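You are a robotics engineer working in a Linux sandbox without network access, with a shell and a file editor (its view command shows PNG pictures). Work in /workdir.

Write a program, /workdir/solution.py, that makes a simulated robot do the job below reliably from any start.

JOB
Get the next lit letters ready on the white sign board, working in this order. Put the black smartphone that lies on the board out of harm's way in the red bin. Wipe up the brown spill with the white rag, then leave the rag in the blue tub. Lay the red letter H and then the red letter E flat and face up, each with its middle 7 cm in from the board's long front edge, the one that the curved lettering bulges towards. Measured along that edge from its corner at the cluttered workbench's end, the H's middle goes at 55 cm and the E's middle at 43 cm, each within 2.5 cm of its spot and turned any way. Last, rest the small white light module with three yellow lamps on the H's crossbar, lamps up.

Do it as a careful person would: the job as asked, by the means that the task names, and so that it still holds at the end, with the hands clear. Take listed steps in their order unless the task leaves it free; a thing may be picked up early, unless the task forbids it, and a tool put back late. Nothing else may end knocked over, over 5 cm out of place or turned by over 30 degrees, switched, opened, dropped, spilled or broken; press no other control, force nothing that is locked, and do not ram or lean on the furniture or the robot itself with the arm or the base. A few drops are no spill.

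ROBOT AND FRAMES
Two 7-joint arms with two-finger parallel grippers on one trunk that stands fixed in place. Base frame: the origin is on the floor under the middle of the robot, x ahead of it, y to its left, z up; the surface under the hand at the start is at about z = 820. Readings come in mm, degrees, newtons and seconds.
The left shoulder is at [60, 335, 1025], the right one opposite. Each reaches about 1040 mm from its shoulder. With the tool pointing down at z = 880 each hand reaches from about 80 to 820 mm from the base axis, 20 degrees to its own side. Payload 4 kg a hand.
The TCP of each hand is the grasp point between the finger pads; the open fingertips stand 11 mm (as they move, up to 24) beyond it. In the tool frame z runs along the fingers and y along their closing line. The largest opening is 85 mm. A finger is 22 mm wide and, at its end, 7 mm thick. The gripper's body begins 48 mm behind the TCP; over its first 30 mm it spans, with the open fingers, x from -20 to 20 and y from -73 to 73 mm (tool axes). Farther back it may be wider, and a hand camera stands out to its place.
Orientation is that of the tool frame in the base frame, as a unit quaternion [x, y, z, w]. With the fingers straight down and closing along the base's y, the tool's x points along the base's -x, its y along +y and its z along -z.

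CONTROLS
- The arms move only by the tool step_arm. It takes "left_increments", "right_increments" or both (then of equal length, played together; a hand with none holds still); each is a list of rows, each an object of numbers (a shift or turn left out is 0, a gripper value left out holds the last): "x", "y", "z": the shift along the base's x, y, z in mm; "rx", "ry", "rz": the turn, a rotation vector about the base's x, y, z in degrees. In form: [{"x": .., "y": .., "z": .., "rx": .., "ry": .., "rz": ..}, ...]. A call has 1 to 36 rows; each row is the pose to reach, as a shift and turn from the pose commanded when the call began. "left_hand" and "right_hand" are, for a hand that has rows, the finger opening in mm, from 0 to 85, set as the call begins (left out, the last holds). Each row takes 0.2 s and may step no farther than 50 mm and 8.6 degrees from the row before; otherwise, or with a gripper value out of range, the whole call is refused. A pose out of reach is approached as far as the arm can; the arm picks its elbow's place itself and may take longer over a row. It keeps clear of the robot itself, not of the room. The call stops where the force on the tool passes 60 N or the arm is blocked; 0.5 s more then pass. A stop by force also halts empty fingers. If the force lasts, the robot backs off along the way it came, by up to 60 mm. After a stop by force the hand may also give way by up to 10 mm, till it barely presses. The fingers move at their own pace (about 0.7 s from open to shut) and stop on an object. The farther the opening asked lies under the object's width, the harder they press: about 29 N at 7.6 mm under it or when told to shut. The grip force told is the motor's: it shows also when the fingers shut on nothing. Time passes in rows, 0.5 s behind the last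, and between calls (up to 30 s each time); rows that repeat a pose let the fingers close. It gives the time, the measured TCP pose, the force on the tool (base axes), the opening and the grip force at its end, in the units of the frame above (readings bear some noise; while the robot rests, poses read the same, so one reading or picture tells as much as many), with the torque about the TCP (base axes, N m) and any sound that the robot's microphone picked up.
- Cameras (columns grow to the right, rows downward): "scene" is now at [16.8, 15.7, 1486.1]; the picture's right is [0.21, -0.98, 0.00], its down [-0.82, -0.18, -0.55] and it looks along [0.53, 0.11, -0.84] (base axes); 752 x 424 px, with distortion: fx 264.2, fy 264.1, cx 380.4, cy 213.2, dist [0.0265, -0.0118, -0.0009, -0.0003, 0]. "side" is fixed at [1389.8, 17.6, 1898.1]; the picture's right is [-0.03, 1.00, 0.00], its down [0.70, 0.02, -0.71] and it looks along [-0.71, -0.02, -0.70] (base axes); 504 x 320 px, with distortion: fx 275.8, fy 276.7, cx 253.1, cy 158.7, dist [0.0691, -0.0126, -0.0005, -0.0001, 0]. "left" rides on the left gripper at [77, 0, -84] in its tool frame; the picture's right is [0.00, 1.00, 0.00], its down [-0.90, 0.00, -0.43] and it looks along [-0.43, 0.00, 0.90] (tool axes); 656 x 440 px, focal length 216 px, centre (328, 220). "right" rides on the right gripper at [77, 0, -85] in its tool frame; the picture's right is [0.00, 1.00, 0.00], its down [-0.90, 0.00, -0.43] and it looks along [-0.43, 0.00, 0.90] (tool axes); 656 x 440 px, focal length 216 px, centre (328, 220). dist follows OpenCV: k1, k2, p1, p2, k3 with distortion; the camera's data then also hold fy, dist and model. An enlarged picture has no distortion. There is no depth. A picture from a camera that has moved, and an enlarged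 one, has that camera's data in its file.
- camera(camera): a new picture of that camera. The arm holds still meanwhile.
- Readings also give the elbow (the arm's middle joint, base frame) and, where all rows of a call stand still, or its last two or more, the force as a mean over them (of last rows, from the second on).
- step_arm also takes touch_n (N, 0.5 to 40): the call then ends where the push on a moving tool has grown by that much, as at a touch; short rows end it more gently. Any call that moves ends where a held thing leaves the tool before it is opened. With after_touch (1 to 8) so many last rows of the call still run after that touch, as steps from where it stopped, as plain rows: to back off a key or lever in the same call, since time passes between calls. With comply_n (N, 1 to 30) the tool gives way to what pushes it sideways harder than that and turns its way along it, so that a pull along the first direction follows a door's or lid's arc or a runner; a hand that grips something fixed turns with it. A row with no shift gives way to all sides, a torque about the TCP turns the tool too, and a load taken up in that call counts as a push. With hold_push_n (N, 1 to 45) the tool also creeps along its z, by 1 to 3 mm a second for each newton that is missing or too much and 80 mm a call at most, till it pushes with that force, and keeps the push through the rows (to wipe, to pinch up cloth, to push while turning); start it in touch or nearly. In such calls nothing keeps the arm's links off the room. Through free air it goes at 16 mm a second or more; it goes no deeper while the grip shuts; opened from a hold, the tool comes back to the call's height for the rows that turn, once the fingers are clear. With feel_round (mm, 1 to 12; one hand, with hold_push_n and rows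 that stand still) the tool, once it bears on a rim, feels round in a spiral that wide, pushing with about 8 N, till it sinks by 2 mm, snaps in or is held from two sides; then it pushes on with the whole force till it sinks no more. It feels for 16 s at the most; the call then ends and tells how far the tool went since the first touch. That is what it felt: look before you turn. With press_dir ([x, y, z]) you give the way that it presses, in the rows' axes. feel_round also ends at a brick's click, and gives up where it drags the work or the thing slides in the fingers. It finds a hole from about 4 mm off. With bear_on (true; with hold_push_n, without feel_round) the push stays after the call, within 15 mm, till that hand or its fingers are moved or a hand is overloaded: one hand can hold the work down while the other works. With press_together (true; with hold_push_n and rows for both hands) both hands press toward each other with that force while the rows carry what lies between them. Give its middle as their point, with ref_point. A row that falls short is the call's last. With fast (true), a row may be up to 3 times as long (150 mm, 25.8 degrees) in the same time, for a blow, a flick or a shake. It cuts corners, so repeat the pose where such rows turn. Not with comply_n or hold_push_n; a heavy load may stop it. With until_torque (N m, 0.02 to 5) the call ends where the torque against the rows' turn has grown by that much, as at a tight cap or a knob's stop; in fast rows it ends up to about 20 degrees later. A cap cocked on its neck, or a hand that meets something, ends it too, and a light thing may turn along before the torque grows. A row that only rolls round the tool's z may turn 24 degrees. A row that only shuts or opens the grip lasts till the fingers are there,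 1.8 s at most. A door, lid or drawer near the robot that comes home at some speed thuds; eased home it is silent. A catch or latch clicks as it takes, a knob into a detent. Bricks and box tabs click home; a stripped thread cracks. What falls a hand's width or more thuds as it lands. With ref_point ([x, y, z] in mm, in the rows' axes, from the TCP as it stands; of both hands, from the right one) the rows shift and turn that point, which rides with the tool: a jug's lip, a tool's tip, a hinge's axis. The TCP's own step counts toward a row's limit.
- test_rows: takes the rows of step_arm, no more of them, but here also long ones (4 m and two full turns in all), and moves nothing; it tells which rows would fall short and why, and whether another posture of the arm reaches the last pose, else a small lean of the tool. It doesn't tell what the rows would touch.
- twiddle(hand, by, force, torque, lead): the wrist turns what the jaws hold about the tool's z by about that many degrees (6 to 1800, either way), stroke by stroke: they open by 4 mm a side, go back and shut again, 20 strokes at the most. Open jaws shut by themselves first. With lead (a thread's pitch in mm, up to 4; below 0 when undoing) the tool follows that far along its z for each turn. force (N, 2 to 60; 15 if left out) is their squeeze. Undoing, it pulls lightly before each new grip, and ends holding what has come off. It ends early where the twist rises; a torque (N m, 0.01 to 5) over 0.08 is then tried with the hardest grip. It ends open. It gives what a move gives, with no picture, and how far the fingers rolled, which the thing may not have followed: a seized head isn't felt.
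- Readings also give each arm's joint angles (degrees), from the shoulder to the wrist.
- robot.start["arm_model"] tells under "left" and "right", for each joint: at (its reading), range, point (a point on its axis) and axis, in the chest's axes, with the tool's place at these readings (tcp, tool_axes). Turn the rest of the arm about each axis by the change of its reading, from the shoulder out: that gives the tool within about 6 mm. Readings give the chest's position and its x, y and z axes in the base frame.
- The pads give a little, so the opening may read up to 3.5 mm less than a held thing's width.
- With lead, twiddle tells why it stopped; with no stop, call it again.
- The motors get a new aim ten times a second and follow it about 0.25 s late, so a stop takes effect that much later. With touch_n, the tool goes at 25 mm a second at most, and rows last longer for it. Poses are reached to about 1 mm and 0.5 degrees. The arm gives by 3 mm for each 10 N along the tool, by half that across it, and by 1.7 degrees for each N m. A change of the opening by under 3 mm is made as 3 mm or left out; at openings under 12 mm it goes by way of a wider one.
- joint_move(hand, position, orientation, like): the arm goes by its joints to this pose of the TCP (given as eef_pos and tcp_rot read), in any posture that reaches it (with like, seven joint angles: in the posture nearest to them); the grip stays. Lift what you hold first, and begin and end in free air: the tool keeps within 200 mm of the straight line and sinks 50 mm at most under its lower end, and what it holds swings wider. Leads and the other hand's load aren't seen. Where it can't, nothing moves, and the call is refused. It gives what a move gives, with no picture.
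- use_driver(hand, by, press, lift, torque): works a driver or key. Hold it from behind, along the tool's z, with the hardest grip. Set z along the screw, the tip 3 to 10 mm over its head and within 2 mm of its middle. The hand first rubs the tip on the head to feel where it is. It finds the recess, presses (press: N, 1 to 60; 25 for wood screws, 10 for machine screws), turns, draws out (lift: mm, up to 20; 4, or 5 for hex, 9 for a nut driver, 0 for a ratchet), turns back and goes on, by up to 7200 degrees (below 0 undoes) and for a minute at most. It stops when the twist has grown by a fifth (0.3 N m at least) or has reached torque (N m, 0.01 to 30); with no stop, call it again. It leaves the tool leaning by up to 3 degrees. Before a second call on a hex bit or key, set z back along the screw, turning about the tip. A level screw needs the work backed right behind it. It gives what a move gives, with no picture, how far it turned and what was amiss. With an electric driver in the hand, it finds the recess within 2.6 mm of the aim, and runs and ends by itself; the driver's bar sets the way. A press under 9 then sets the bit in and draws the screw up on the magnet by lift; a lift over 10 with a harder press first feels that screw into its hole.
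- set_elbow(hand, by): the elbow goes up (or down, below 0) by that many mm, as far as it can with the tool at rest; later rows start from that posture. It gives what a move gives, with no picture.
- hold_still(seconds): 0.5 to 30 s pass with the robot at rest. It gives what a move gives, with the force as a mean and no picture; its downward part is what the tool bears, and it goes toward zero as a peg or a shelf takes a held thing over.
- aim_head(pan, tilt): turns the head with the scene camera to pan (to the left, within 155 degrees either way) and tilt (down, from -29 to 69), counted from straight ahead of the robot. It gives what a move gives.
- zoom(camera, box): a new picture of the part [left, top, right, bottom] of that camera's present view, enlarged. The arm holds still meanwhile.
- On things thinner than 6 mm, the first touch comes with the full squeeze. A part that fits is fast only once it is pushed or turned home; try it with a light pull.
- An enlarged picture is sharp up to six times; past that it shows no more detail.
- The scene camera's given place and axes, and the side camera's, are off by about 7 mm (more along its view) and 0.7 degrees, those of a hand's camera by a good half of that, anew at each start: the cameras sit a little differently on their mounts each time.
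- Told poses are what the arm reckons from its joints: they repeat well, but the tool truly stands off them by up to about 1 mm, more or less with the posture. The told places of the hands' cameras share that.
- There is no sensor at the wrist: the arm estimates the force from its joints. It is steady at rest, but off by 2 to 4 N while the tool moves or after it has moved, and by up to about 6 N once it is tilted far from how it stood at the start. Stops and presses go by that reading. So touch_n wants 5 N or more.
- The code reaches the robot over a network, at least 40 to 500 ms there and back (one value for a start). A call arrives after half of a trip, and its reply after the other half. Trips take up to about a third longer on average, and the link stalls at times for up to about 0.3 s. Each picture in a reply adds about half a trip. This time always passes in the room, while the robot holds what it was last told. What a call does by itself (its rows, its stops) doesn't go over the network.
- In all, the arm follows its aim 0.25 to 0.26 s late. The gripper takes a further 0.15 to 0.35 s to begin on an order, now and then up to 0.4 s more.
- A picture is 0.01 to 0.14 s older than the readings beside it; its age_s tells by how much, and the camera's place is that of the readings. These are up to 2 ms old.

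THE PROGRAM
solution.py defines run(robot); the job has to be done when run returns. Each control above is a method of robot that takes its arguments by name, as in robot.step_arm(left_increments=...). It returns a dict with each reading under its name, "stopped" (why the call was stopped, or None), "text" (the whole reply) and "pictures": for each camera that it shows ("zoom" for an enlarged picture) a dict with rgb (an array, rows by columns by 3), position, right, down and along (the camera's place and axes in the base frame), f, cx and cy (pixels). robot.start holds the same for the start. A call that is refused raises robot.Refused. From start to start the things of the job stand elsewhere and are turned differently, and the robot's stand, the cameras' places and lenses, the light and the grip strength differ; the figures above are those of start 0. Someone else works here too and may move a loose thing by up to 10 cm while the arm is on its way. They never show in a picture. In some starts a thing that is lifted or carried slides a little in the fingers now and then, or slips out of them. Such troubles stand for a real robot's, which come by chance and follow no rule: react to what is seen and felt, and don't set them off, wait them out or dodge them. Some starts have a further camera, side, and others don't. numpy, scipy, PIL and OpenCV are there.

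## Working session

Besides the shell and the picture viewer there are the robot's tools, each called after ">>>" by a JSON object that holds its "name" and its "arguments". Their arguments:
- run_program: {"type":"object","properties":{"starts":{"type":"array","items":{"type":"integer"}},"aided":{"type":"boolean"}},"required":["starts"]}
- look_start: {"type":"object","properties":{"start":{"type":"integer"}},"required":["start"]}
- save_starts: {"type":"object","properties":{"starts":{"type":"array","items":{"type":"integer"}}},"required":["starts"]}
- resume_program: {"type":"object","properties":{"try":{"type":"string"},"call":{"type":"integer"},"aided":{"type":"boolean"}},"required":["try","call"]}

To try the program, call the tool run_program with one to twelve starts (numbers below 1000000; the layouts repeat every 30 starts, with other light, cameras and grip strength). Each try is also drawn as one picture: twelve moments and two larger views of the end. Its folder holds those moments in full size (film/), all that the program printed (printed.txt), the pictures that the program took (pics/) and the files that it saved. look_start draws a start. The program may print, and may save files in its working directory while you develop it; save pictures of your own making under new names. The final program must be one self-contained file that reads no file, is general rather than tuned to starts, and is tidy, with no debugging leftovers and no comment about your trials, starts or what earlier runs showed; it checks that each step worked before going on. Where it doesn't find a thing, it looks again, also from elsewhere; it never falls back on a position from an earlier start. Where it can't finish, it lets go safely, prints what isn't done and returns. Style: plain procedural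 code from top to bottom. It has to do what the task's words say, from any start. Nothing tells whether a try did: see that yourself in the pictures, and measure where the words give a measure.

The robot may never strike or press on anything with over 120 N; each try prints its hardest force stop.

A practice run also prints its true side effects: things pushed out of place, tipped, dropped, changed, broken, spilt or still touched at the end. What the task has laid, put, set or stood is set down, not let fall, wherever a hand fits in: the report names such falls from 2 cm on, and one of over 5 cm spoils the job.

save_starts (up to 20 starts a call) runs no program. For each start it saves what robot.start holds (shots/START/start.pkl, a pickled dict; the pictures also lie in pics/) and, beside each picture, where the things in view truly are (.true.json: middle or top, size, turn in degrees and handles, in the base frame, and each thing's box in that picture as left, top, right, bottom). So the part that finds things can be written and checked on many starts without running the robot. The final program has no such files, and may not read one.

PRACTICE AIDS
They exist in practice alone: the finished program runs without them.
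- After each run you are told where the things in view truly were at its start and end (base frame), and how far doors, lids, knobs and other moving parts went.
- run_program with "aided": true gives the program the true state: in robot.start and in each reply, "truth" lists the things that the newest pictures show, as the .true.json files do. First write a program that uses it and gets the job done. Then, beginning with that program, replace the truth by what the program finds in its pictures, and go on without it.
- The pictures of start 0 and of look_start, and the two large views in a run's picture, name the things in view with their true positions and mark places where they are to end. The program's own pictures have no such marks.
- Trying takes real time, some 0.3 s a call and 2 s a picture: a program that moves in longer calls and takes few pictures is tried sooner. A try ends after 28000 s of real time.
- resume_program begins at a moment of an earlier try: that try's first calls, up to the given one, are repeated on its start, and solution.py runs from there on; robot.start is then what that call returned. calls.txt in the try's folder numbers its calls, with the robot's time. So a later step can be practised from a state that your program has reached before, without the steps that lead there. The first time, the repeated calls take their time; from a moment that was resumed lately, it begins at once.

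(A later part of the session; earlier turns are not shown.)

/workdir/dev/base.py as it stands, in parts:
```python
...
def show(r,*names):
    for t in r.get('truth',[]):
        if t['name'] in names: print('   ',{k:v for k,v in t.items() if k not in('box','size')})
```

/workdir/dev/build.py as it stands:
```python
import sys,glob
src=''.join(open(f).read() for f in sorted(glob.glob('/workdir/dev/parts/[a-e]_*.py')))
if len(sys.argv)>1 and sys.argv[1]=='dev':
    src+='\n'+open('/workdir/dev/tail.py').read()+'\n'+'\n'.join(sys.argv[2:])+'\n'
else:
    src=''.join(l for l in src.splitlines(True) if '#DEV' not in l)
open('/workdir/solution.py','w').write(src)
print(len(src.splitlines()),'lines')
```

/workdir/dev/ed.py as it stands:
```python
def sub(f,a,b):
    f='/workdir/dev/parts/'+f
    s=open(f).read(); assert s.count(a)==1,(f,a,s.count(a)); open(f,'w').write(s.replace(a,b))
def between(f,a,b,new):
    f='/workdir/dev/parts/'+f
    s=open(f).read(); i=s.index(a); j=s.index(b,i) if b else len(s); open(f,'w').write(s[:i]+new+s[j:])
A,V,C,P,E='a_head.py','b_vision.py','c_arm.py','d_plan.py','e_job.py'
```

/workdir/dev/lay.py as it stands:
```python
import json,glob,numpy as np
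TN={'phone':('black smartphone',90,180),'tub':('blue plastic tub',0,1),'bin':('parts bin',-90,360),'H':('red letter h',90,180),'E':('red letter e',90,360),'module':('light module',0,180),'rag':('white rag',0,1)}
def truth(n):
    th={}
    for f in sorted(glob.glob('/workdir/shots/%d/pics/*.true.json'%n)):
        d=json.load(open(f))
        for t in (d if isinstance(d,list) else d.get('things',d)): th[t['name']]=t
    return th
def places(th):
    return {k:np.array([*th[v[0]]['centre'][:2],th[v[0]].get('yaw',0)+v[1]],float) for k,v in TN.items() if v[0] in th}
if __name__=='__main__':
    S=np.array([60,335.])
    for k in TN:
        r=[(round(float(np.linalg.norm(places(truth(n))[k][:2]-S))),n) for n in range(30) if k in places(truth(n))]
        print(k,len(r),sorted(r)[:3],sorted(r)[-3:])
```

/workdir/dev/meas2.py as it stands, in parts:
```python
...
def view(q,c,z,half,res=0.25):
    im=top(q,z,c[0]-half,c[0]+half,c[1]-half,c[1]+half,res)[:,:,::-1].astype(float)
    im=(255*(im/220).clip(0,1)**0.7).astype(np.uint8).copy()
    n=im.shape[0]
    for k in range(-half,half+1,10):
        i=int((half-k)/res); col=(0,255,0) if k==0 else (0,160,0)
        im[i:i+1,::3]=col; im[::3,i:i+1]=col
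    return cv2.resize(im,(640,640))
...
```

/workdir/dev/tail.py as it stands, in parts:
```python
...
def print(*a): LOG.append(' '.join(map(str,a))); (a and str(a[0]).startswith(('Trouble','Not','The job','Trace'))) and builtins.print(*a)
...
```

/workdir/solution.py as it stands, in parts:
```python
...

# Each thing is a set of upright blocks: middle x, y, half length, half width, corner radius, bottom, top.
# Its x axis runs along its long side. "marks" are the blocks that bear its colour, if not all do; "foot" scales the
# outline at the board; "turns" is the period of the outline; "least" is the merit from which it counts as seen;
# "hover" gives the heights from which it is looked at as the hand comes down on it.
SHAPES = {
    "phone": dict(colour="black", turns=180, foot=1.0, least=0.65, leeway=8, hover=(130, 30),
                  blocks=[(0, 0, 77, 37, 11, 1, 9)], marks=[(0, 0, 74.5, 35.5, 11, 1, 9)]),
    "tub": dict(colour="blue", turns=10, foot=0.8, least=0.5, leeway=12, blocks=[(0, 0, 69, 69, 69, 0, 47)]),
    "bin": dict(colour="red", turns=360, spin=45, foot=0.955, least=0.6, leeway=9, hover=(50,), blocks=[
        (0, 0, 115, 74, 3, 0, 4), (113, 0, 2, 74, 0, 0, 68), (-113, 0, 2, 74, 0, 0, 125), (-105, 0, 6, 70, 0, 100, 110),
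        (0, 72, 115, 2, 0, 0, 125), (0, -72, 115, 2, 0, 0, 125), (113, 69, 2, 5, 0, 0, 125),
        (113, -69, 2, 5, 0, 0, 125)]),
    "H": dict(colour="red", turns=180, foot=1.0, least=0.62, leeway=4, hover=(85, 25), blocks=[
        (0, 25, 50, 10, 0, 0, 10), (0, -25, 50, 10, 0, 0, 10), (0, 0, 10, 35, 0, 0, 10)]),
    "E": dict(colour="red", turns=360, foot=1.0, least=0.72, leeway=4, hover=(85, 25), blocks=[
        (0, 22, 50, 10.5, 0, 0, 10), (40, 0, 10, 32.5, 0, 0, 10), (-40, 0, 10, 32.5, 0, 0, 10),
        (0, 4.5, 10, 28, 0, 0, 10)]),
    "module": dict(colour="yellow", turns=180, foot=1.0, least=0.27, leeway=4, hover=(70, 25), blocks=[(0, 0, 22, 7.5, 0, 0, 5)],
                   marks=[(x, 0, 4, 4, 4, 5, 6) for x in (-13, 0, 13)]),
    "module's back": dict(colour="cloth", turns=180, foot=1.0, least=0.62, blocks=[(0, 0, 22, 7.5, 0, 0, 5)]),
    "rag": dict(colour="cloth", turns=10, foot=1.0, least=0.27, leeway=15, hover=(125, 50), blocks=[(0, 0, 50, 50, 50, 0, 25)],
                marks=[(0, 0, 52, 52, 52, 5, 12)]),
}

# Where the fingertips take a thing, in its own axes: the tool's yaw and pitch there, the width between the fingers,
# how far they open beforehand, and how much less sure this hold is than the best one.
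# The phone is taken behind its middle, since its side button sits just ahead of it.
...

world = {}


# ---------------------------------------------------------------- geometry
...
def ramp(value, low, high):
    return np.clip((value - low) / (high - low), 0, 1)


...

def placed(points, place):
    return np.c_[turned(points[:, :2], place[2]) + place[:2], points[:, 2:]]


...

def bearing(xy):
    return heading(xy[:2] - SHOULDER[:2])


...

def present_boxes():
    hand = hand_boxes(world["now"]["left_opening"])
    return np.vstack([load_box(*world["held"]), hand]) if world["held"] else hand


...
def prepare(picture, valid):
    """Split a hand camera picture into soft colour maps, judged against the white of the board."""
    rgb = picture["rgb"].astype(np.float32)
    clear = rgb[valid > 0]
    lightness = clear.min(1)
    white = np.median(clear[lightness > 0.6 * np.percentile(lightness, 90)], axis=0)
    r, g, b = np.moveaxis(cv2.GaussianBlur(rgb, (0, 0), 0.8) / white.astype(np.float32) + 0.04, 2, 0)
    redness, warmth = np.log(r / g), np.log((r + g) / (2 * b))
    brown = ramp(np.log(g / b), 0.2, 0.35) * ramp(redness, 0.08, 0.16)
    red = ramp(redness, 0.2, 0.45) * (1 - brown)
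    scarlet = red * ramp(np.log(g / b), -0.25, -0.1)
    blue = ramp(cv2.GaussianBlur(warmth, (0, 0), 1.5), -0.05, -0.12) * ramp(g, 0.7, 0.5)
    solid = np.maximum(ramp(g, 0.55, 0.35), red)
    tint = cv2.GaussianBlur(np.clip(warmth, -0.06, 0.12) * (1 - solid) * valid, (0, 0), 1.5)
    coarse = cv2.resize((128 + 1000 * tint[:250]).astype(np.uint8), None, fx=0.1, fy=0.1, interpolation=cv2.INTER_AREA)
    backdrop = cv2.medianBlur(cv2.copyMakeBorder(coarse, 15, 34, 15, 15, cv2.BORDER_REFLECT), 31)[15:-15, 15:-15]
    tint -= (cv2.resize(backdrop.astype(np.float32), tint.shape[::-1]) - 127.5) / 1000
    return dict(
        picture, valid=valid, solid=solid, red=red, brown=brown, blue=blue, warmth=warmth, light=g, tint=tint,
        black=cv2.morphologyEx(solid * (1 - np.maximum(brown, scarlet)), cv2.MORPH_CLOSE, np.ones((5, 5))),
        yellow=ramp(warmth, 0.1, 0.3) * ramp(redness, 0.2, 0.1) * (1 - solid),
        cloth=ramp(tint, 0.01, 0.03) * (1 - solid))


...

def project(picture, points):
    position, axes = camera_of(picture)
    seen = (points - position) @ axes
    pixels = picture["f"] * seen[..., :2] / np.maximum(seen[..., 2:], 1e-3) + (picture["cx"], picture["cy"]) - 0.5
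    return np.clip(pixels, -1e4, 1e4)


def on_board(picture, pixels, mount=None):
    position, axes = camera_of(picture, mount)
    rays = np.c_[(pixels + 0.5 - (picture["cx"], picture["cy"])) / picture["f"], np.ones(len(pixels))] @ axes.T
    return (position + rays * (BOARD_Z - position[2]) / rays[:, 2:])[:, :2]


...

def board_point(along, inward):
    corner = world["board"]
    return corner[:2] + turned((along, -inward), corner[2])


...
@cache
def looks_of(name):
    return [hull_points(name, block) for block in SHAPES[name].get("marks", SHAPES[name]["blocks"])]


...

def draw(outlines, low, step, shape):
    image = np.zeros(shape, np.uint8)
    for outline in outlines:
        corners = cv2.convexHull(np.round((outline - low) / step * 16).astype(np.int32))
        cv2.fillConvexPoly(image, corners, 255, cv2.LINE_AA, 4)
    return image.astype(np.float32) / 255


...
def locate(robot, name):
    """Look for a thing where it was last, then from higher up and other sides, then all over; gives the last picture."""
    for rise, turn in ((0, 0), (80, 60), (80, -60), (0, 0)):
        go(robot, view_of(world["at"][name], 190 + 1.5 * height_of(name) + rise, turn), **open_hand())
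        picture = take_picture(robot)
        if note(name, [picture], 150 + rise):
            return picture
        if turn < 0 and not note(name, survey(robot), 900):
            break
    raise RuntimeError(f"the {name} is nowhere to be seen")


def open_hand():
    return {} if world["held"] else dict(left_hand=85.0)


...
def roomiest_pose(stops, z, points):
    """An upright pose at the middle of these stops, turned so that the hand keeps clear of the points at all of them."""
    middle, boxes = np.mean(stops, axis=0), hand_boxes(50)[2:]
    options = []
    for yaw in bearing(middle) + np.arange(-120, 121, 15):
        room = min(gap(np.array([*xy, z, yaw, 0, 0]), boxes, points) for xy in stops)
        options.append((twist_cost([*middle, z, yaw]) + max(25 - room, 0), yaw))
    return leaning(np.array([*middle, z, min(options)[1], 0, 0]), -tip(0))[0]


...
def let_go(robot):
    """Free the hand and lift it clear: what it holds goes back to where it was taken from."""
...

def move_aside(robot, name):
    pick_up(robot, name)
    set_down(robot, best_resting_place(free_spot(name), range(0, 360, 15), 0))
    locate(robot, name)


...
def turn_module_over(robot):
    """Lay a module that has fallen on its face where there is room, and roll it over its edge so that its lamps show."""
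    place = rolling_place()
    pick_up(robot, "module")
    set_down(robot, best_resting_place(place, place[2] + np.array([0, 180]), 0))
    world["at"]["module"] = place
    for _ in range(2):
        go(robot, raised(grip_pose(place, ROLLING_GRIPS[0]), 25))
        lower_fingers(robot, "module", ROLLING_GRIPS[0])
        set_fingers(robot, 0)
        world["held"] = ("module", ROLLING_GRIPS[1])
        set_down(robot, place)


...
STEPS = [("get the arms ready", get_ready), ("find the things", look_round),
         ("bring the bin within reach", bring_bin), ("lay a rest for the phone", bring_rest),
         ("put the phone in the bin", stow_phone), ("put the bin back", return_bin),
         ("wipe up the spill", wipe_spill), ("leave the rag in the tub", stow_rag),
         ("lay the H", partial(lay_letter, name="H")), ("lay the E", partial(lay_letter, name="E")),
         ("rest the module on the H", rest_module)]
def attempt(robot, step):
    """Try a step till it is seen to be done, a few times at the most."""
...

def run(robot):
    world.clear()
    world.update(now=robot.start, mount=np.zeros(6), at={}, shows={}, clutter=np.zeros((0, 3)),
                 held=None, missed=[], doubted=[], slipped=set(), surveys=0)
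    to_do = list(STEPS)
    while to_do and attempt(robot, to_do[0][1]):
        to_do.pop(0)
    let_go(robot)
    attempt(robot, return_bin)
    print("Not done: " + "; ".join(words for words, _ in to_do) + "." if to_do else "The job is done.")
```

```bash
cd /workdir/dev; cat > fix6.py <<'EOF'
from ed import *
between(A,'# Each thing is a set of upright blocks','# Where the fingertips take','''# Each thing is a set of upright blocks: middle x, y, half length, half width, corner radius, bottom, top.
# Its x axis runs along its long side. "marks" are the blocks that bear its colour, if not all do; "foot" scales the
# outline at the board; "turns" is the period of the outline, and "spin" the step between turns that look much alike;
# "least" is the merit from which it counts as seen; "leeway" is the shift from which it counts as moved;
# "hover" gives the heights from which it is looked at as the hand comes down on it.
SHAPES = {
    "phone": dict(colour="black", turns=180, foot=1.0, least=0.65, leeway=8, hover=(130, 30),
                  blocks=[(0, 0, 77, 37, 11, 1, 9)], marks=[(0, 0, 74.5, 35.5, 11, 1, 9)]),
    "tub": dict(colour="blue", turns=10, foot=0.8, least=0.5, blocks=[(0, 0, 69, 69, 69, 0, 47)]),
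    "bin": dict(colour="red", turns=360, spin=45, foot=0.955, least=0.6, leeway=9, hover=(50,),
                blocks=[(0, 0, 115, 74, 3, 0, 4), (113, 0, 2, 74, 0, 0, 68), (-113, 0, 2, 74, 0, 0, 125),
                        (-105, 0, 6, 70, 0, 100, 110), (0, 72, 115, 2, 0, 0, 125), (0, -72, 115, 2, 0, 0, 125),
                        (113, 69, 2, 5, 0, 0, 125), (113, -69, 2, 5, 0, 0, 125)]),
    "H": dict(colour="red", turns=180, foot=1.0, least=0.62, leeway=4, hover=(85, 25),
              blocks=[(0, 25, 50, 10, 0, 0, 10), (0, -25, 50, 10, 0, 0, 10), (0, 0, 10, 35, 0, 0, 10)]),
    "E": dict(colour="red", turns=360, foot=1.0, least=0.72, leeway=4, hover=(85, 25),
              blocks=[(0, 22, 50, 10.5, 0, 0, 10), (40, 0, 10, 32.5, 0, 0, 10), (-40, 0, 10, 32.5, 0, 0, 10),
                      (0, 4.5, 10, 28, 0, 0, 10)]),
    "module": dict(colour="yellow", turns=180, foot=1.0, least=0.27, leeway=4, hover=(70, 25),
                   blocks=[(0, 0, 22, 7.5, 0, 0, 5)], marks=[(x, 0, 4, 4, 4, 5, 6) for x in (-13, 0, 13)]),
    "module's back": dict(colour="cream", turns=180, foot=1.0, least=0.62, blocks=[(0, 0, 22, 7.5, 0, 0, 5)]),
    "rag": dict(colour="cream", turns=10, foot=1.0, least=0.27, leeway=15, hover=(125, 50),
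                blocks=[(0, 0, 50, 50, 50, 0, 25)], marks=[(0, 0, 52, 52, 52, 5, 12)]),
}

''')
sub(V,"        cloth=ramp(","        cream=ramp(")
sub(A,'''
world = {}
''','''
# What is known during a run; run() tells what its entries mean.
world = {}
''')
sub(A,'''def placed(points, place):
''','''def placed(points, place):
    """Points given in a thing's own axes, in the base frame."""
''')
sub(A,'''def bearing(xy):
''','''def bearing(xy):
    """The heading of a point as seen from the shoulder."""
''')
sub(A,'''def present_boxes():
''','''def present_boxes():
    """Boxes round the hand as it is now, with the one round its load first."""
''')
sub(V,'''def project(picture, points):
''','''def project(picture, points):
    """The pixels at which these points of the base frame appear."""
''')
sub(V,'''def on_board(picture, pixels, mount=None):
''','''def on_board(picture, pixels, mount=None):
    """The points of the board that these pixels show."""
''')
sub(V,'''def board_point(along, inward):
''','''def board_point(along, inward):
    """The point that lies that far along the front edge from its corner, and that far in from the edge."""
''')
sub(V,'''def looks_of(name):
''','''def looks_of(name):
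    """Points round each of the parts that bear a thing's colour."""
''')
sub(V,'''def draw(outlines, low, step, shape):
''','''def draw(outlines, low, step, shape):
    """A map of the board, beginning at the point low, with these convex outlines filled in."""
''')
sub(C,'''    """Look for a thing where it was last, then from higher up and other sides, then all over; gives the last picture."""''','''    """Look for a thing where it was last, then from higher up and other sides, then all over; gives the picture."""''')
sub(C,'''def open_hand():
''','''def open_hand():
    """The option that opens an empty hand, which clears the camera's view."""
''')
sub(P,'''    """An upright pose at the middle of these stops, turned so that the hand keeps clear of the points at all of them."""''','''    """An upright pose amid these stops, turned so that the hand keeps clear of the points at all of them."""''')
sub(E,'''    """Lay a module that has fallen on its face where there is room, and roll it over its edge so that its lamps show."""''','''    """Take the module, which has fallen on its face, to a roomy place and roll it over its edge, lamps up."""''')
sub(E,'''def move_aside(robot, name):
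''','''def move_aside(robot, name):
    """Lay a letter or the module where it is out of the way."""
''')
between(E,'''def run(robot):''',None,'''def run(robot):
    world.clear()
    world.update(
        now=robot.start,            # the latest readings
        mount=np.zeros(6),          # shift and turn by which the hand camera is off its told place
        at={},                      # the place of each thing
        shows={},                   # the shape as which each thing was last seen
        clutter=np.zeros((0, 3)),   # points over whatever else lies on the board
        held=None,                  # the thing in the hand and its grip
        slipped=set(),              # things that have slipped out of the fingers
        missed=[],                  # grips that did not get hold of their thing
        doubted=[],                 # things that seemed to have moved, with their places
        surveys=0)
    to_do = list(STEPS)
    while to_do and attempt(robot, to_do[0][1]):
        to_do.pop(0)
    let_go(robot)
    attempt(robot, return_bin)
    print("Not done: " + "; ".join(words for words, _ in to_do) + "." if to_do else "The job is done.")
''')
EOF
python3 fix6.py; python3 build.py; awk 'length>120{print FNR": "length}' /workdir/solution.py; python3 dry.py > dry.new; grep -cE 'FAIL|CRASH' dry.new; (time python3 dry.py 0 4 > dry.new2) 2>&1 | grep real; grep -E 'FAIL|CRASH' dry.new2 | cut -c1-200; python3 build.py dev; cat endview.py
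```

```text
1374 lines
0
real	3m1.929s
1431 lines
# per run: spill before / after (contrast stretched) and the last close picture
from show import *
runs=sorted(glob.glob('/workdir/runs/'+sys.argv[1]+'*/dev.pkl')); ims=[]
for f in runs:
    D=pickle.load(open(f,'rb')); mid=D['world']['spill'].mean(0); g=grid_over(mid-130,mid+130,1.3)
    I=[i for i,p in enumerate(D['shots']) if p['held']=='rag' and 'tub' not in p['tag']]
    row=[]
    for i in (I[0],len(D['shots'])-1):
        q=pic(D,i); im=np.dstack([top_view(dict(q,c=q['rgb'][...,k].astype(np.float32)),('c',),g)[0] for k in range(3)])
        w=np.median(im.reshape(-1,3),0); gr=(im/w).mean(2,keepdims=True); row.append(np.clip((gr+3*(im/w-gr))*190,0,255))
    q=pic(D,len(D['shots'])-2); c=project(q,np.array([[*D['world']['at']['H'][:2],830.]]))[0].astype(int)
    pad=cv2.copyMakeBorder(q['rgb'],100,100,100,100,0); row.append(cv2.resize(pad[c[1]+30:c[1]+170,c[0]+30:c[0]+170],(200,200)))
    im=np.hstack([cv2.resize(np.asarray(r,np.float32),(200,200)) for r in row]).astype(np.uint8); cv2.putText(im,f.split('start')[1].split('/')[0],(3,14),0,.5,(0,0,255),2); ims.append(im)
while len(ims)%3: ims.append(np.zeros_like(ims[0]))
cv2.imwrite('m1.png',np.vstack([np.hstack(ims[i:i+3]) for i in range(0,len(ims),3)])[...,::-1])
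```

>>> {"name": "run_program", "arguments": {"starts": [510,511,512,513,514,515,516,517,518,519,520,521], "aided": false}}

```text
start 510: the program ran to its end; ended at 436 s after 194 calls; force stops 0; side effects: none; picture: runs/039_start510/film.png
truly, at the start (base frame, mm): black smartphone middle [625.0, 476.0, 825.0], turned 41.0 degrees; parts bin middle [569.0, 820.0, 884.0], turned 100.0 degrees; white rag middle [505.0, 248.0, 827.0], its own corners [[437.0, 243.0, 822.0], [458.0, 218.0, 821.0], [540.0, 191.0, 821.0], [508.0, 189.0, 827.0]], 52% lying open; blue plastic tub middle [670.0, 240.0, 843.0], turned -90.0 degrees; red letter h middle [319.0, 612.0, 825.0], turned -90.0 degrees; sign board top [590.0, 300.0, 820.0], turned -90.0 degrees; red letter e middle [261.0, 530.0, 825.0], turned -90.0 degrees; light module middle [314.0, 389.0, 824.0], turned -167.0 degrees; curled blue liner scrap middle [355.0, -19.0, 834.0], its own corners [[388.0, -92.0, 837.0], [385.0, 11.0, 829.0], [389.0, 13.0, 827.0], [388.0, -87.0, 837.0]], 66% lying open; blue backing liner middle [485.0, 10.0, 829.0], its own corners [[412.0, 21.0, 826.0], [830.0, 146.0, 823.0], [830.0, 146.0, 829.0], [411.0, 17.0, 822.0]], 99% lying open; self-adhesive light strip middle [484.0, 10.0, 829.0], its own corners [[452.0, 5.0, 821.0], [831.0, 145.0, 823.0], [831.0, 145.0, 829.0], [451.0, 0.0, 821.0]], 98% lying open
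truly, at the end (base frame, mm): black smartphone middle [570.0, 822.0, 830.0], turned 100.0 degrees; parts bin middle [569.0, 821.0, 884.0], turned 100.0 degrees; white rag middle [670.0, 242.0, 840.0], its own corners [[611.0, 246.0, 851.0], [626.0, 226.0, 835.0], [689.0, 228.0, 825.0], [667.0, 232.0, 824.0]], 23% lying open; blue plastic tub middle [670.0, 240.0, 843.0], turned -90.0 degrees; red letter h middle [249.0, 241.0, 826.0], turned -120.0 degrees; sign board top [590.0, 300.0, 820.0], turned -90.0 degrees; red letter e middle [249.0, 120.0, 825.0], turned -140.0 degrees; light module middle [248.0, 242.0, 833.0], turned -120.0 degrees
truly, parts that move: black smartphone side button slides from 0 (shut) to 1 (open) mm: -0 at the start, -0 to -0 on the way, -0 at the end
The job is done.

start 511: the program ran to its end; ended at 371 s after 177 calls; force stops 0; side effects: none; picture: runs/039_start511/film.png
truly, at the start (base frame, mm): black smartphone middle [642.0, 385.0, 825.0], turned 86.0 degrees; parts bin middle [682.0, 753.0, 882.0], turned 128.0 degrees; white rag middle [505.0, 248.0, 827.0], its own corners [[437.0, 243.0, 822.0], [458.0, 218.0, 821.0], [540.0, 191.0, 821.0], [508.0, 189.0, 827.0]], 52% lying open; blue plastic tub middle [670.0, 240.0, 843.0], turned -90.0 degrees; red letter h middle [272.0, 676.0, 825.0], turned -90.0 degrees; sign board top [590.0, 300.0, 820.0], turned -90.0 degrees; red letter e middle [237.0, 381.0, 825.0], turned -90.0 degrees; light module middle [331.0, 581.0, 822.0], turned -5.0 degrees; curled blue liner scrap middle [355.0, -19.0, 834.0], its own corners [[388.0, -92.0, 837.0], [385.0, 11.0, 829.0], [389.0, 13.0, 827.0], [388.0, -87.0, 837.0]], 66% lying open; blue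 backing liner middle [485.0, 10.0, 829.0], its own corners [[412.0, 21.0, 826.0], [830.0, 146.0, 823.0], [830.0, 146.0, 829.0], [411.0, 17.0, 822.0]], 99% lying open; self-adhesive light strip middle [484.0, 10.0, 829.0], its own corners [[452.0, 5.0, 821.0], [831.0, 145.0, 823.0], [831.0, 145.0, 829.0], [451.0, 0.0, 821.0]], 98% lying open
truly, at the end (base frame, mm): black smartphone middle [681.0, 753.0, 829.0], turned 129.0 degrees; parts bin middle [680.0, 753.0, 883.0], turned 128.0 degrees; white rag middle [669.0, 239.0, 836.0], its own corners [[614.0, 237.0, 838.0], [625.0, 222.0, 825.0], [693.0, 212.0, 824.0], [678.0, 201.0, 825.0]], 29% lying open; blue plastic tub middle [670.0, 240.0, 843.0], turned -90.0 degrees; red letter h middle [249.0, 241.0, 826.0], turned -120.0 degrees; sign board top [590.0, 300.0, 820.0], turned -90.0 degrees; red letter e middle [247.0, 120.0, 825.0], turned -140.0 degrees; light module middle [249.0, 241.0, 833.0], turned 60.0 degrees
truly, parts that move: black smartphone side button slides from 0 (shut) to 1 (open) mm: -0 at the start, -0 to -0 on the way, -0 at the end
The job is done.

start 512: the program ran to its end; ended at 406 s after 197 calls; force stops 0; side effects: none; picture: runs/039_start512/film.png
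truly, at the start (base frame, mm): black smartphone middle [699.0, 496.0, 825.0], turned -118.0 degrees; parts bin middle [637.0, 738.0, 882.0], turned 130.0 degrees; white rag middle [555.0, 298.0, 827.0], its own corners [[487.0, 293.0, 822.0], [508.0, 268.0, 821.0], [590.0, 241.0, 821.0], [558.0, 239.0, 827.0]], 52% lying open; blue plastic tub middle [728.0, 342.0, 843.0], turned 90.0 degrees; red letter h middle [319.0, 645.0, 825.0], turned -90.0 degrees; sign board top [640.0, 350.0, 820.0], turned -90.0 degrees; red letter e middle [298.0, 468.0, 825.0], turned -90.0 degrees; light module middle [557.0, 382.0, 822.0], turned -55.0 degrees; curled blue liner scrap middle [405.0, 31.0, 834.0], its own corners [[438.0, -42.0, 837.0], [435.0, 61.0, 829.0], [439.0, 63.0, 827.0], [438.0, -37.0, 837.0]], 66% lying open; self-adhesive light strip middle [534.0, 60.0, 829.0], its own corners [[502.0, 55.0, 821.0], [881.0, 195.0, 823.0], [881.0, 195.0, 829.0], [501.0, 50.0, 821.0]], 98% lying open; blue backing liner middle [535.0, 60.0, 829.0], its own corners [[462.0, 71.0, 826.0], [880.0, 196.0, 823.0], [880.0, 196.0, 829.0], [461.0, 67.0, 822.0]], 99% lying open
truly, at the end (base frame, mm): black smartphone middle [636.0, 738.0, 829.0], turned -50.0 degrees; parts bin middle [637.0, 738.0, 883.0], turned 130.0 degrees; white rag middle [728.0, 341.0, 836.0], its own corners [[673.0, 323.0, 846.0], [690.0, 308.0, 824.0], [762.0, 329.0, 824.0], [750.0, 307.0, 824.0]], 29% lying open; blue plastic tub middle [728.0, 342.0, 843.0], turned 90.0 degrees; red letter h middle [298.0, 289.0, 826.0], turned -100.0 degrees; sign board top [640.0, 350.0, 820.0], turned -90.0 degrees; red letter e middle [299.0, 169.0, 825.0], turned -120.0 degrees; light module middle [299.0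, 291.0, 833.0], turned -100.0 degrees
truly, parts that move: black smartphone side button slides from 0 (shut) to 1 (open) mm: -0 at the start, -0 to -0 on the way, -0 at the end
Trouble: the module is no longer in the fingers.
The job is done.

start 513: the program ran to its end; ended at 479 s after 222 calls; force stops 0; side effects: none; picture: runs/039_start513/film.png
truly, at the start (base frame, mm): black smartphone middle [702.0, 438.0, 825.0], turned 34.0 degrees; parts bin middle [628.0, 725.0, 882.0], turned -38.0 degrees; white rag middle [505.0, 248.0, 827.0], its own corners [[437.0, 243.0, 822.0], [458.0, 218.0, 821.0], [540.0, 191.0, 821.0], [508.0, 189.0, 827.0]], 52% lying open; blue plastic tub middle [670.0, 240.0, 843.0], turned -90.0 degrees; red letter h middle [280.0, 671.0, 825.0], turned -90.0 degrees; sign board top [590.0, 300.0, 820.0], turned -90.0 degrees; red letter e middle [226.0, 428.0, 825.0], turned -90.0 degrees; light module middle [319.0, 490.0, 822.0], turned 118.0 degrees; blue backing liner middle [485.0, 10.0, 829.0], its own corners [[412.0, 21.0, 826.0], [830.0, 146.0, 823.0], [830.0, 146.0, 829.0], [411.0, 17.0, 822.0]], 99% lying open; self-adhesive light strip middle [484.0, 10.0, 829.0], its own corners [[452.0, 5.0, 821.0], [831.0, 145.0, 823.0], [831.0, 145.0, 829.0], [451.0, 0.0, 821.0]], 98% lying open; curled blue liner scrap middle [355.0, -19.0, 834.0], its own corners [[388.0, -92.0, 837.0], [385.0, 11.0, 829.0], [389.0, 13.0, 827.0], [388.0, -87.0, 837.0]], 66% lying open
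truly, at the end (base frame, mm): black smartphone middle [614.0, 704.0, 829.0], turned 142.0 degrees; parts bin middle [629.0, 725.0, 883.0], turned -38.0 degrees; white rag middle [663.0, 239.0, 834.0], its own corners [[612.0, 236.0, 846.0], [620.0, 219.0, 827.0], [693.0, 201.0, 828.0], [673.0, 202.0, 824.0]], 32% lying open; blue plastic tub middle [670.0, 240.0, 843.0], turned -90.0 degrees; red letter h middle [251.0, 240.0, 826.0], turned -120.0 degrees; sign board top [590.0, 300.0, 820.0], turned -90.0 degrees; red letter e middle [249.0, 120.0, 825.0], turned -140.0 degrees; light module middle [254.0, 241.0, 833.0], turned 60.0 degrees
truly, parts that move: black smartphone side button slides from 0 (shut) to 1 (open) mm: -0 at the start, -0 to -0 on the way, -0 at the end
Trouble: the H is no longer in the fingers.
Trouble: the H has been moved.
Trouble: the H has been moved.
The job is done.

start 514: the program ran to its end; ended at 444 s after 183 calls; force stops 0; side effects: none; picture: runs/039_start514/film.png
truly, at the start (base frame, mm): black smartphone middle [697.0, 455.0, 825.0], turned -111.0 degrees; parts bin middle [511.0, 724.0, 883.0], turned -136.0 degrees; white rag middle [505.0, 298.0, 827.0], its own corners [[437.0, 293.0, 822.0], [458.0, 268.0, 821.0], [540.0, 241.0, 821.0], [508.0, 239.0, 827.0]], 52% lying open; blue plastic tub middle [656.0, 286.0, 843.0], turned -173.0 degrees; red letter h middle [267.0, 843.0, 825.0], turned -90.0 degrees; sign board top [590.0, 350.0, 820.0], turned -90.0 degrees; red letter e middle [240.0, 571.0, 825.0], turned -90.0 degrees; light module middle [391.0, 222.0, 822.0], turned -38.0 degrees; blue backing liner middle [485.0, 60.0, 829.0], its own corners [[412.0, 71.0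, 826.0], [830.0, 196.0, 823.0], [830.0, 196.0, 829.0], [411.0, 67.0, 822.0]], 99% lying open; self-adhesive light strip middle [484.0, 60.0, 829.0], its own corners [[452.0, 55.0, 821.0], [831.0, 195.0, 823.0], [831.0, 195.0, 829.0], [451.0, 50.0, 821.0]], 98% lying open; curled blue liner scrap middle [355.0, 31.0, 834.0], its own corners [[388.0, -42.0, 837.0], [385.0, 61.0, 829.0], [389.0, 63.0, 827.0], [388.0, -37.0, 837.0]], 66% lying open
truly, at the end (base frame, mm): black smartphone middle [509.0, 728.0, 830.0], turned 44.0 degrees; parts bin middle [511.0, 724.0, 883.0], turned -136.0 degrees; white rag middle [655.0, 278.0, 837.0], its own corners [[599.0, 278.0, 836.0], [613.0, 266.0, 827.0], [681.0, 274.0, 831.0], [661.0, 267.0, 824.0]], 24% lying open; blue plastic tub middle [656.0, 286.0, 843.0], turned -173.0 degrees; red letter h middle [249.0, 289.0, 826.0], turned -100.0 degrees; sign board top [590.0, 350.0, 820.0], turned -90.0 degrees; red letter e middle [250.0, 168.0, 825.0], turned -130.0 degrees; light module middle [249.0, 290.0, 833.0], turned -100.0 degrees
truly, parts that move: black smartphone side button slides from 0 (shut) to 1 (open) mm: -0 at the start, -0 to -0 on the way, -0 at the end
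The job is done.

start 515: the program ran to its end; ended at 365 s after 177 calls; force stops 0; side effects: none; picture: runs/039_start515/film.png
truly, at the start (base frame, mm): black smartphone middle [680.0, 368.0, 825.0], turned -153.0 degrees; parts bin middle [698.0, 730.0, 883.0], turned -44.0 degrees; white rag middle [505.0, 148.0, 827.0], its own corners [[437.0, 143.0, 822.0], [458.0, 118.0, 821.0], [540.0, 91.0, 821.0], [508.0, 89.0, 827.0]], 52% lying open; blue plastic tub middle [670.0, 140.0, 843.0], turned -90.0 degrees; red letter h middle [279.0, 505.0, 825.0], turned -90.0 degrees; sign board top [590.0, 200.0, 820.0], turned -90.0 degrees; red letter e middle [251.0, 424.0, 825.0], turned -90.0 degrees; light module middle [238.0, 273.0, 822.0], turned 96.0 degrees; curled blue liner scrap middle [355.0, -119.0, 834.0], its own corners [[388.0, -192.0, 837.0], [385.0, -89.0, 829.0], [389.0, -87.0, 827.0], [388.0, -187.0, 837.0]], 66% lying open; self-adhesive light strip middle [484.0, -90.0, 829.0], its own corners [[452.0, -95.0, 821.0], [831.0, 45.0, 823.0], [831.0, 45.0, 829.0], [451.0, -100.0, 821.0]], 98% lying open; blue backing liner middle [485.0, -90.0, 829.0], its own corners [[412.0, -79.0, 826.0], [830.0, 46.0, 823.0], [830.0, 46.0, 829.0], [411.0, -83.0, 822.0]], 99% lying open
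truly, at the end (base frame, mm): black smartphone middle [689.0, 717.0, 830.0], turned -44.0 degrees; parts bin middle [699.0, 729.0, 883.0], turned -44.0 degrees; white rag middle [668.0, 140.0, 837.0], its own corners [[618.0, 118.0, 840.0], [636.0, 113.0, 825.0], [700.0, 103.0, 825.0], [692.0, 106.0, 827.0]], 27% lying open; blue plastic tub middle [670.0, 140.0, 843.0], turned -90.0 degrees; red letter h middle [249.0, 137.0, 825.0], turned -140.0 degrees; sign board top [590.0, 200.0, 820.0], turned -90.0 degrees; red letter e middle [249.0, 18.0, 825.0], turned 110.0 degrees; light module middle [248.0, 134.0, 832.0], turned -140.0 degrees
truly, parts that move: black smartphone side button slides from 0 (shut) to 1 (open) mm: -0 at the start, -0 to -0 on the way, -0 at the end
The job is done.

start 516: the program ran to its end; ended at 358 s after 185 calls; force stops 0; side effects: none; picture: runs/039_start516/film.png
truly, at the start (base frame, mm): black smartphone middle [681.0, 372.0, 825.0], turned -13.0 degrees; parts bin middle [602.0, 655.0, 882.0], turned -11.0 degrees; white rag middle [505.0, 198.0, 827.0], its own corners [[437.0, 193.0, 822.0], [458.0, 168.0, 821.0], [540.0, 141.0, 821.0], [508.0, 139.0, 827.0]], 52% lying open; blue plastic tub middle [670.0, 190.0, 843.0], turned -90.0 degrees; red letter h middle [292.0, 679.0, 825.0], turned -90.0 degrees; sign board top [590.0, 250.0, 820.0], turned -90.0 degrees; red letter e middle [253.0, 431.0, 825.0], turned -90.0 degrees; light module middle [335.0, 534.0, 822.0], turned 91.0 degrees; curled blue liner scrap middle [355.0, -69.0, 834.0], its own corners [[388.0, -142.0, 837.0], [385.0, -39.0, 829.0], [389.0, -37.0, 827.0], [388.0, -137.0, 837.0]], 66% lying open; self-adhesive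 light strip middle [484.0, -40.0, 829.0], its own corners [[452.0, -45.0, 821.0], [831.0, 95.0, 823.0], [831.0, 95.0, 829.0], [451.0, -50.0, 821.0]], 98% lying open; blue backing liner middle [485.0, -40.0, 829.0], its own corners [[412.0, -29.0, 826.0], [830.0, 96.0, 823.0], [830.0, 96.0, 829.0], [411.0, -33.0, 822.0]], 99% lying open
truly, at the end (base frame, mm): black smartphone middle [601.0, 638.0, 829.0], turned -11.0 degrees; parts bin middle [603.0, 655.0, 883.0], turned -11.0 degrees; white rag middle [669.0, 188.0, 839.0], its own corners [[620.0, 174.0, 829.0], [648.0, 167.0, 824.0], [718.0, 168.0, 826.0], [700.0, 164.0, 825.0]], 21% lying open; blue plastic tub middle [670.0, 190.0, 843.0], turned -90.0 degrees; red letter h middle [248.0, 192.0, 826.0], turned -130.0 degrees; sign board top [590.0, 250.0, 820.0], turned -90.0 degrees; red letter e middle [249.0, 71.0, 825.0], turned -141.0 degrees; light module middle [249.0, 192.0, 833.0], turned 51.0 degrees
truly, parts that move: black smartphone side button slides from 0 (shut) to 1 (open) mm: -0 at the start, -0 to -0 on the way, -0 at the end
The job is done.

start 517: the program ran to its end; ended at 372 s after 190 calls; force stops 0; side effects: none; picture: runs/039_start517/film.png
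truly, at the start (base frame, mm): black smartphone middle [623.0, 336.0, 825.0], turned -114.0 degrees; parts bin middle [639.0, 766.0, 884.0], turned 150.0 degrees; white rag middle [505.0, 148.0, 827.0], its own corners [[437.0, 143.0, 822.0], [458.0, 118.0, 821.0], [540.0, 91.0, 821.0], [508.0, 89.0, 827.0]], 52% lying open; blue plastic tub middle [678.0, 163.0, 843.0], turned 100.0 degrees; red letter h middle [241.0, 632.0, 825.0], turned -90.0 degrees; sign board top [590.0, 200.0, 820.0], turned -90.0 degrees; red letter e middle [224.0, 427.0, 825.0], turned -90.0 degrees; light module middle [412.0, 304.0, 822.0], turned 73.0 degrees; curled blue liner scrap middle [355.0, -119.0, 834.0], its own corners [[388.0, -192.0, 837.0], [385.0, -89.0, 829.0], [389.0, -87.0, 827.0], [388.0, -187.0, 837.0]], 66% lying open; self-adhesive light strip middle [484.0, -90.0, 829.0], its own corners [[452.0, -95.0, 821.0], [831.0, 45.0, 823.0], [831.0, 45.0, 829.0], [451.0, -100.0, 821.0]], 98% lying open; blue backing liner middle [485.0, -90.0, 829.0], its own corners [[412.0, -79.0, 826.0], [830.0, 46.0, 823.0], [830.0, 46.0, 829.0], [411.0, -83.0, 822.0]], 99% lying open
truly, at the end (base frame, mm): black smartphone middle [636.0, 768.0, 830.0], turned -30.0 degrees; parts bin middle [637.0, 767.0, 884.0], turned 151.0 degrees; white rag middle [675.0, 164.0, 839.0], its own corners [[624.0, 142.0, 841.0], [644.0, 137.0, 824.0], [718.0, 136.0, 824.0], [703.0, 137.0, 826.0]], 25% lying open; blue plastic tub middle [678.0, 163.0, 843.0], turned 100.0 degrees; red letter h middle [249.0, 138.0, 825.0], turned -140.0 degrees; sign board top [590.0, 200.0, 820.0], turned -90.0 degrees; red letter e middle [248.0, 19.0, 825.0], turned 110.0 degrees; light module middle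 [248.0, 139.0, 832.0], turned 41.0 degrees
truly, parts that move: black smartphone side button slides from 0 (shut) to 1 (open) mm: -0 at the start, -0 to -0 on the way, -0 at the end
The job is done.

start 518: the program ran to its end; ended at 371 s after 175 calls; force stops 0; side effects: none; picture: runs/039_start518/film.png
truly, at the start (base frame, mm): black smartphone middle [649.0, 462.0, 825.0], turned -88.0 degrees; parts bin middle [682.0, 745.0, 882.0], turned 154.0 degrees; white rag middle [505.0, 248.0, 827.0], its own corners [[437.0, 243.0, 822.0], [458.0, 218.0, 821.0], [540.0, 191.0, 821.0], [508.0, 189.0, 827.0]], 52% lying open; blue plastic tub middle [674.0, 309.0, 843.0], turned 39.0 degrees; red letter h middle [278.0, 708.0, 825.0], turned -90.0 degrees; sign board top [590.0, 300.0, 820.0], turned -90.0 degrees; red letter e middle [259.0, 431.0, 826.0], turned -90.0 degrees; light module middle [423.0, 359.0, 822.0], turned 61.0 degrees; curled blue liner scrap middle [355.0, -19.0, 834.0], its own corners [[388.0, -92.0, 837.0], [385.0, 11.0, 829.0], [389.0, 13.0, 827.0], [388.0, -87.0, 837.0]], 66% lying open; blue backing liner middle [485.0, 10.0, 829.0], its own corners [[412.0, 21.0, 826.0], [830.0, 146.0, 823.0], [830.0, 146.0, 829.0], [411.0, 17.0, 822.0]], 99% lying open; self-adhesive light strip middle [484.0, 10.0, 829.0], its own corners [[452.0, 5.0, 821.0], [831.0, 145.0, 823.0], [831.0, 145.0, 829.0], [451.0, 0.0, 821.0]], 98% lying open
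truly, at the end (base frame, mm): black smartphone middle [686.0, 743.0, 829.0], turned -26.0 degrees; parts bin middle [683.0, 744.0, 883.0], turned 155.0 degrees; white rag middle [674.0, 304.0, 834.0], its own corners [[620.0, 288.0, 846.0], [636.0, 277.0, 824.0], [698.0, 278.0, 824.0], [692.0, 272.0, 824.0]], 30% lying open; blue plastic tub middle [674.0, 309.0, 843.0], turned 39.0 degrees; red letter h middle [249.0, 236.0, 826.0], turned -120.0 degrees; sign board top [590.0, 300.0, 820.0], turned -90.0 degrees; red letter e middle [249.0, 117.0, 825.0], turned -140.0 degrees; light module middle [252.0, 236.0, 833.0], turned 60.0 degrees
truly, parts that move: black smartphone side button slides from 0 (shut) to 1 (open) mm: -0 at the start, -0 to -0 on the way, -0 at the end
The job is done.

start 519: the program ran to its end; ended at 432 s after 229 calls; force stops 0; side effects: none; picture: runs/039_start519/film.png
truly, at the start (base frame, mm): black smartphone middle [648.0, 576.0, 825.0], turned 102.0 degrees; parts bin middle [696.0, 845.0, 883.0], turned -22.0 degrees; white rag middle [505.0, 298.0, 827.0], its own corners [[437.0, 293.0, 822.0], [458.0, 268.0, 821.0], [540.0, 241.0, 821.0], [508.0, 239.0, 827.0]], 52% lying open; blue plastic tub middle [670.0, 290.0, 843.0], turned -90.0 degrees; red letter h middle [243.0, 647.0, 825.0], turned -90.0 degrees; sign board top [590.0, 350.0, 820.0], turned -90.0 degrees; red letter e middle [221.0, 414.0, 825.0], turned -90.0 degrees; light module middle [272.0, 548.0, 822.0], turned -29.0 degrees; curled blue liner scrap middle [355.0, 31.0, 834.0], its own corners [[388.0, -42.0, 837.0], [385.0, 61.0, 829.0], [389.0, 63.0, 827.0], [388.0, -37.0, 837.0]], 66% lying open; blue backing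 liner middle [485.0, 60.0, 829.0], its own corners [[412.0, 71.0, 826.0], [830.0, 196.0, 823.0], [830.0, 196.0, 829.0], [411.0, 67.0, 822.0]], 99% lying open; self-adhesive light strip middle [484.0, 60.0, 829.0], its own corners [[452.0, 55.0, 821.0], [831.0, 195.0, 823.0], [831.0, 195.0, 829.0], [451.0, 50.0, 821.0]], 98% lying open
truly, at the end (base frame, mm): black smartphone middle [711.0, 814.0, 829.0], turned 159.0 degrees; parts bin middle [696.0, 843.0, 883.0], turned -22.0 degrees; white rag middle [670.0, 290.0, 837.0], its own corners [[612.0, 277.0, 847.0], [628.0, 272.0, 829.0], [696.0, 269.0, 824.0], [674.0, 272.0, 825.0]], 29% lying open; blue plastic tub middle [670.0, 290.0, 843.0], turned -90.0 degrees; red letter h middle [248.0, 290.0, 826.0], turned -100.0 degrees; sign board top [590.0, 350.0, 820.0], turned -90.0 degrees; red letter e middle [248.0, 170.0, 825.0], turned -130.0 degrees; light module middle [251.0, 292.0, 833.0], turned -100.0 degrees
truly, parts that move: black smartphone side button slides from 0 (shut) to 1 (open) mm: -0 at the start, -0 to -0 on the way, -0 at the end
Trouble: the phone is no longer in the fingers.
The job is done.

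start 520: the program ran to its end; ended at 478 s after 226 calls; force stops 0; side effects: none; picture: runs/039_start520/film.png
truly, at the start (base frame, mm): black smartphone middle [660.0, 557.0, 825.0], turned 120.0 degrees; parts bin middle [877.0, 750.0, 882.0], turned -20.0 degrees; white rag middle [505.0, 248.0, 827.0], its own corners [[437.0, 243.0, 822.0], [458.0, 218.0, 821.0], [540.0, 191.0, 821.0], [508.0, 189.0, 827.0]], 52% lying open; blue plastic tub middle [644.0, 319.0, 843.0], turned 95.0 degrees; red letter h middle [276.0, 733.0, 825.0], turned -90.0 degrees; sign board top [590.0, 300.0, 820.0], turned -90.0 degrees; red letter e middle [250.0, 525.0, 825.0], turned -90.0 degrees; light module middle [201.0, 454.0, 822.0], turned -45.0 degrees; curled blue liner scrap middle [355.0, -19.0, 834.0], its own corners [[388.0, -92.0, 837.0], [385.0, 11.0, 829.0], [389.0, 13.0, 827.0], [388.0, -87.0, 837.0]], 66% lying open; blue backing liner middle [485.0, 10.0, 829.0], its own corners [[412.0, 21.0, 826.0], [830.0, 146.0, 823.0], [830.0, 146.0, 829.0], [411.0, 17.0, 822.0]], 99% lying open; self-adhesive light strip middle [484.0, 10.0, 829.0], its own corners [[452.0, 5.0, 821.0], [831.0, 145.0, 823.0], [831.0, 145.0, 829.0], [451.0, 0.0, 821.0]], 98% lying open
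truly, at the end (base frame, mm): black smartphone middle [875.0, 732.0, 829.0], turned 160.0 degrees; parts bin middle [878.0, 749.0, 883.0], turned -21.0 degrees; white rag middle [641.0, 323.0, 835.0], its own corners [[586.0, 303.0, 851.0], [605.0, 290.0, 825.0], [673.0, 298.0, 824.0], [663.0, 301.0, 824.0]], 29% lying open; blue plastic tub middle [644.0, 319.0, 843.0], turned 95.0 degrees; red letter h middle [250.0, 240.0, 826.0], turned -120.0 degrees; sign board top [590.0, 300.0, 820.0], turned -90.0 degrees; red letter e middle [250.0, 120.0, 825.0], turned -140.0 degrees; light module middle [248.0, 244.0, 833.0], turned -120.0 degrees
truly, parts that move: black smartphone side button slides from 0 (shut) to 1 (open) mm: -0 at the start, -0 to -0 on the way, -0 at the end
Trouble: the E is no longer in the fingers.
The job is done.

start 521: the program ran to its end; ended at 405 s after 207 calls; force stops 0; side effects: none; picture: runs/039_start521/film.png
truly, at the start (base frame, mm): black smartphone middle [642.0, 477.0, 825.0], turned -112.0 degrees; parts bin middle [637.0, 752.0, 883.0], turned -65.0 degrees; white rag middle [455.0, 198.0, 827.0], its own corners [[387.0, 193.0, 822.0], [408.0, 168.0, 821.0], [490.0, 141.0, 821.0], [458.0, 139.0, 827.0]], 52% lying open; blue plastic tub middle [610.0, 194.0, 843.0], turned 11.0 degrees; red letter h middle [240.0, 732.0, 825.0], turned -90.0 degrees; sign board top [540.0, 250.0, 820.0], turned -90.0 degrees; red letter e middle [203.0, 453.0, 825.0], turned -90.0 degrees; light module middle [349.0, 365.0, 822.0], turned 121.0 degrees; blue backing liner middle [435.0, -40.0, 829.0], its own corners [[362.0, -29.0, 826.0], [780.0, 96.0, 823.0], [780.0, 96.0, 829.0], [361.0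, -33.0, 822.0]], 99% lying open; self-adhesive light strip middle [434.0, -40.0, 829.0], its own corners [[402.0, -45.0, 821.0], [781.0, 95.0, 823.0], [781.0, 95.0, 829.0], [401.0, -50.0, 821.0]], 98% lying open; curled blue liner scrap middle [305.0, -69.0, 834.0], its own corners [[338.0, -142.0, 837.0], [335.0, -39.0, 829.0], [339.0, -37.0, 827.0], [338.0, -137.0, 837.0]], 66% lying open
truly, at the end (base frame, mm): black smartphone middle [621.0, 744.0, 829.0], turned -65.0 degrees; parts bin middle [637.0, 752.0, 883.0], turned -64.0 degrees; white rag middle [606.0, 196.0, 839.0], its own corners [[558.0, 172.0, 839.0], [577.0, 166.0, 827.0], [657.0, 182.0, 827.0], [635.0, 169.0, 824.0]], 25% lying open; blue plastic tub middle [610.0, 194.0, 843.0], turned 11.0 degrees; red letter h middle [197.0, 188.0, 825.0], turned -140.0 degrees; sign board top [540.0, 250.0, 820.0], turned -90.0 degrees; red letter e middle [197.0, 68.0, 825.0], turned 110.0 degrees; light module middle [196.0, 187.0, 832.0], turned -139.0 degrees
truly, parts that move: black smartphone side button slides from 0 (shut) to 1 (open) mm: -0 at the start, -0 to -0 on the way, -0 at the end
The job is done.
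```

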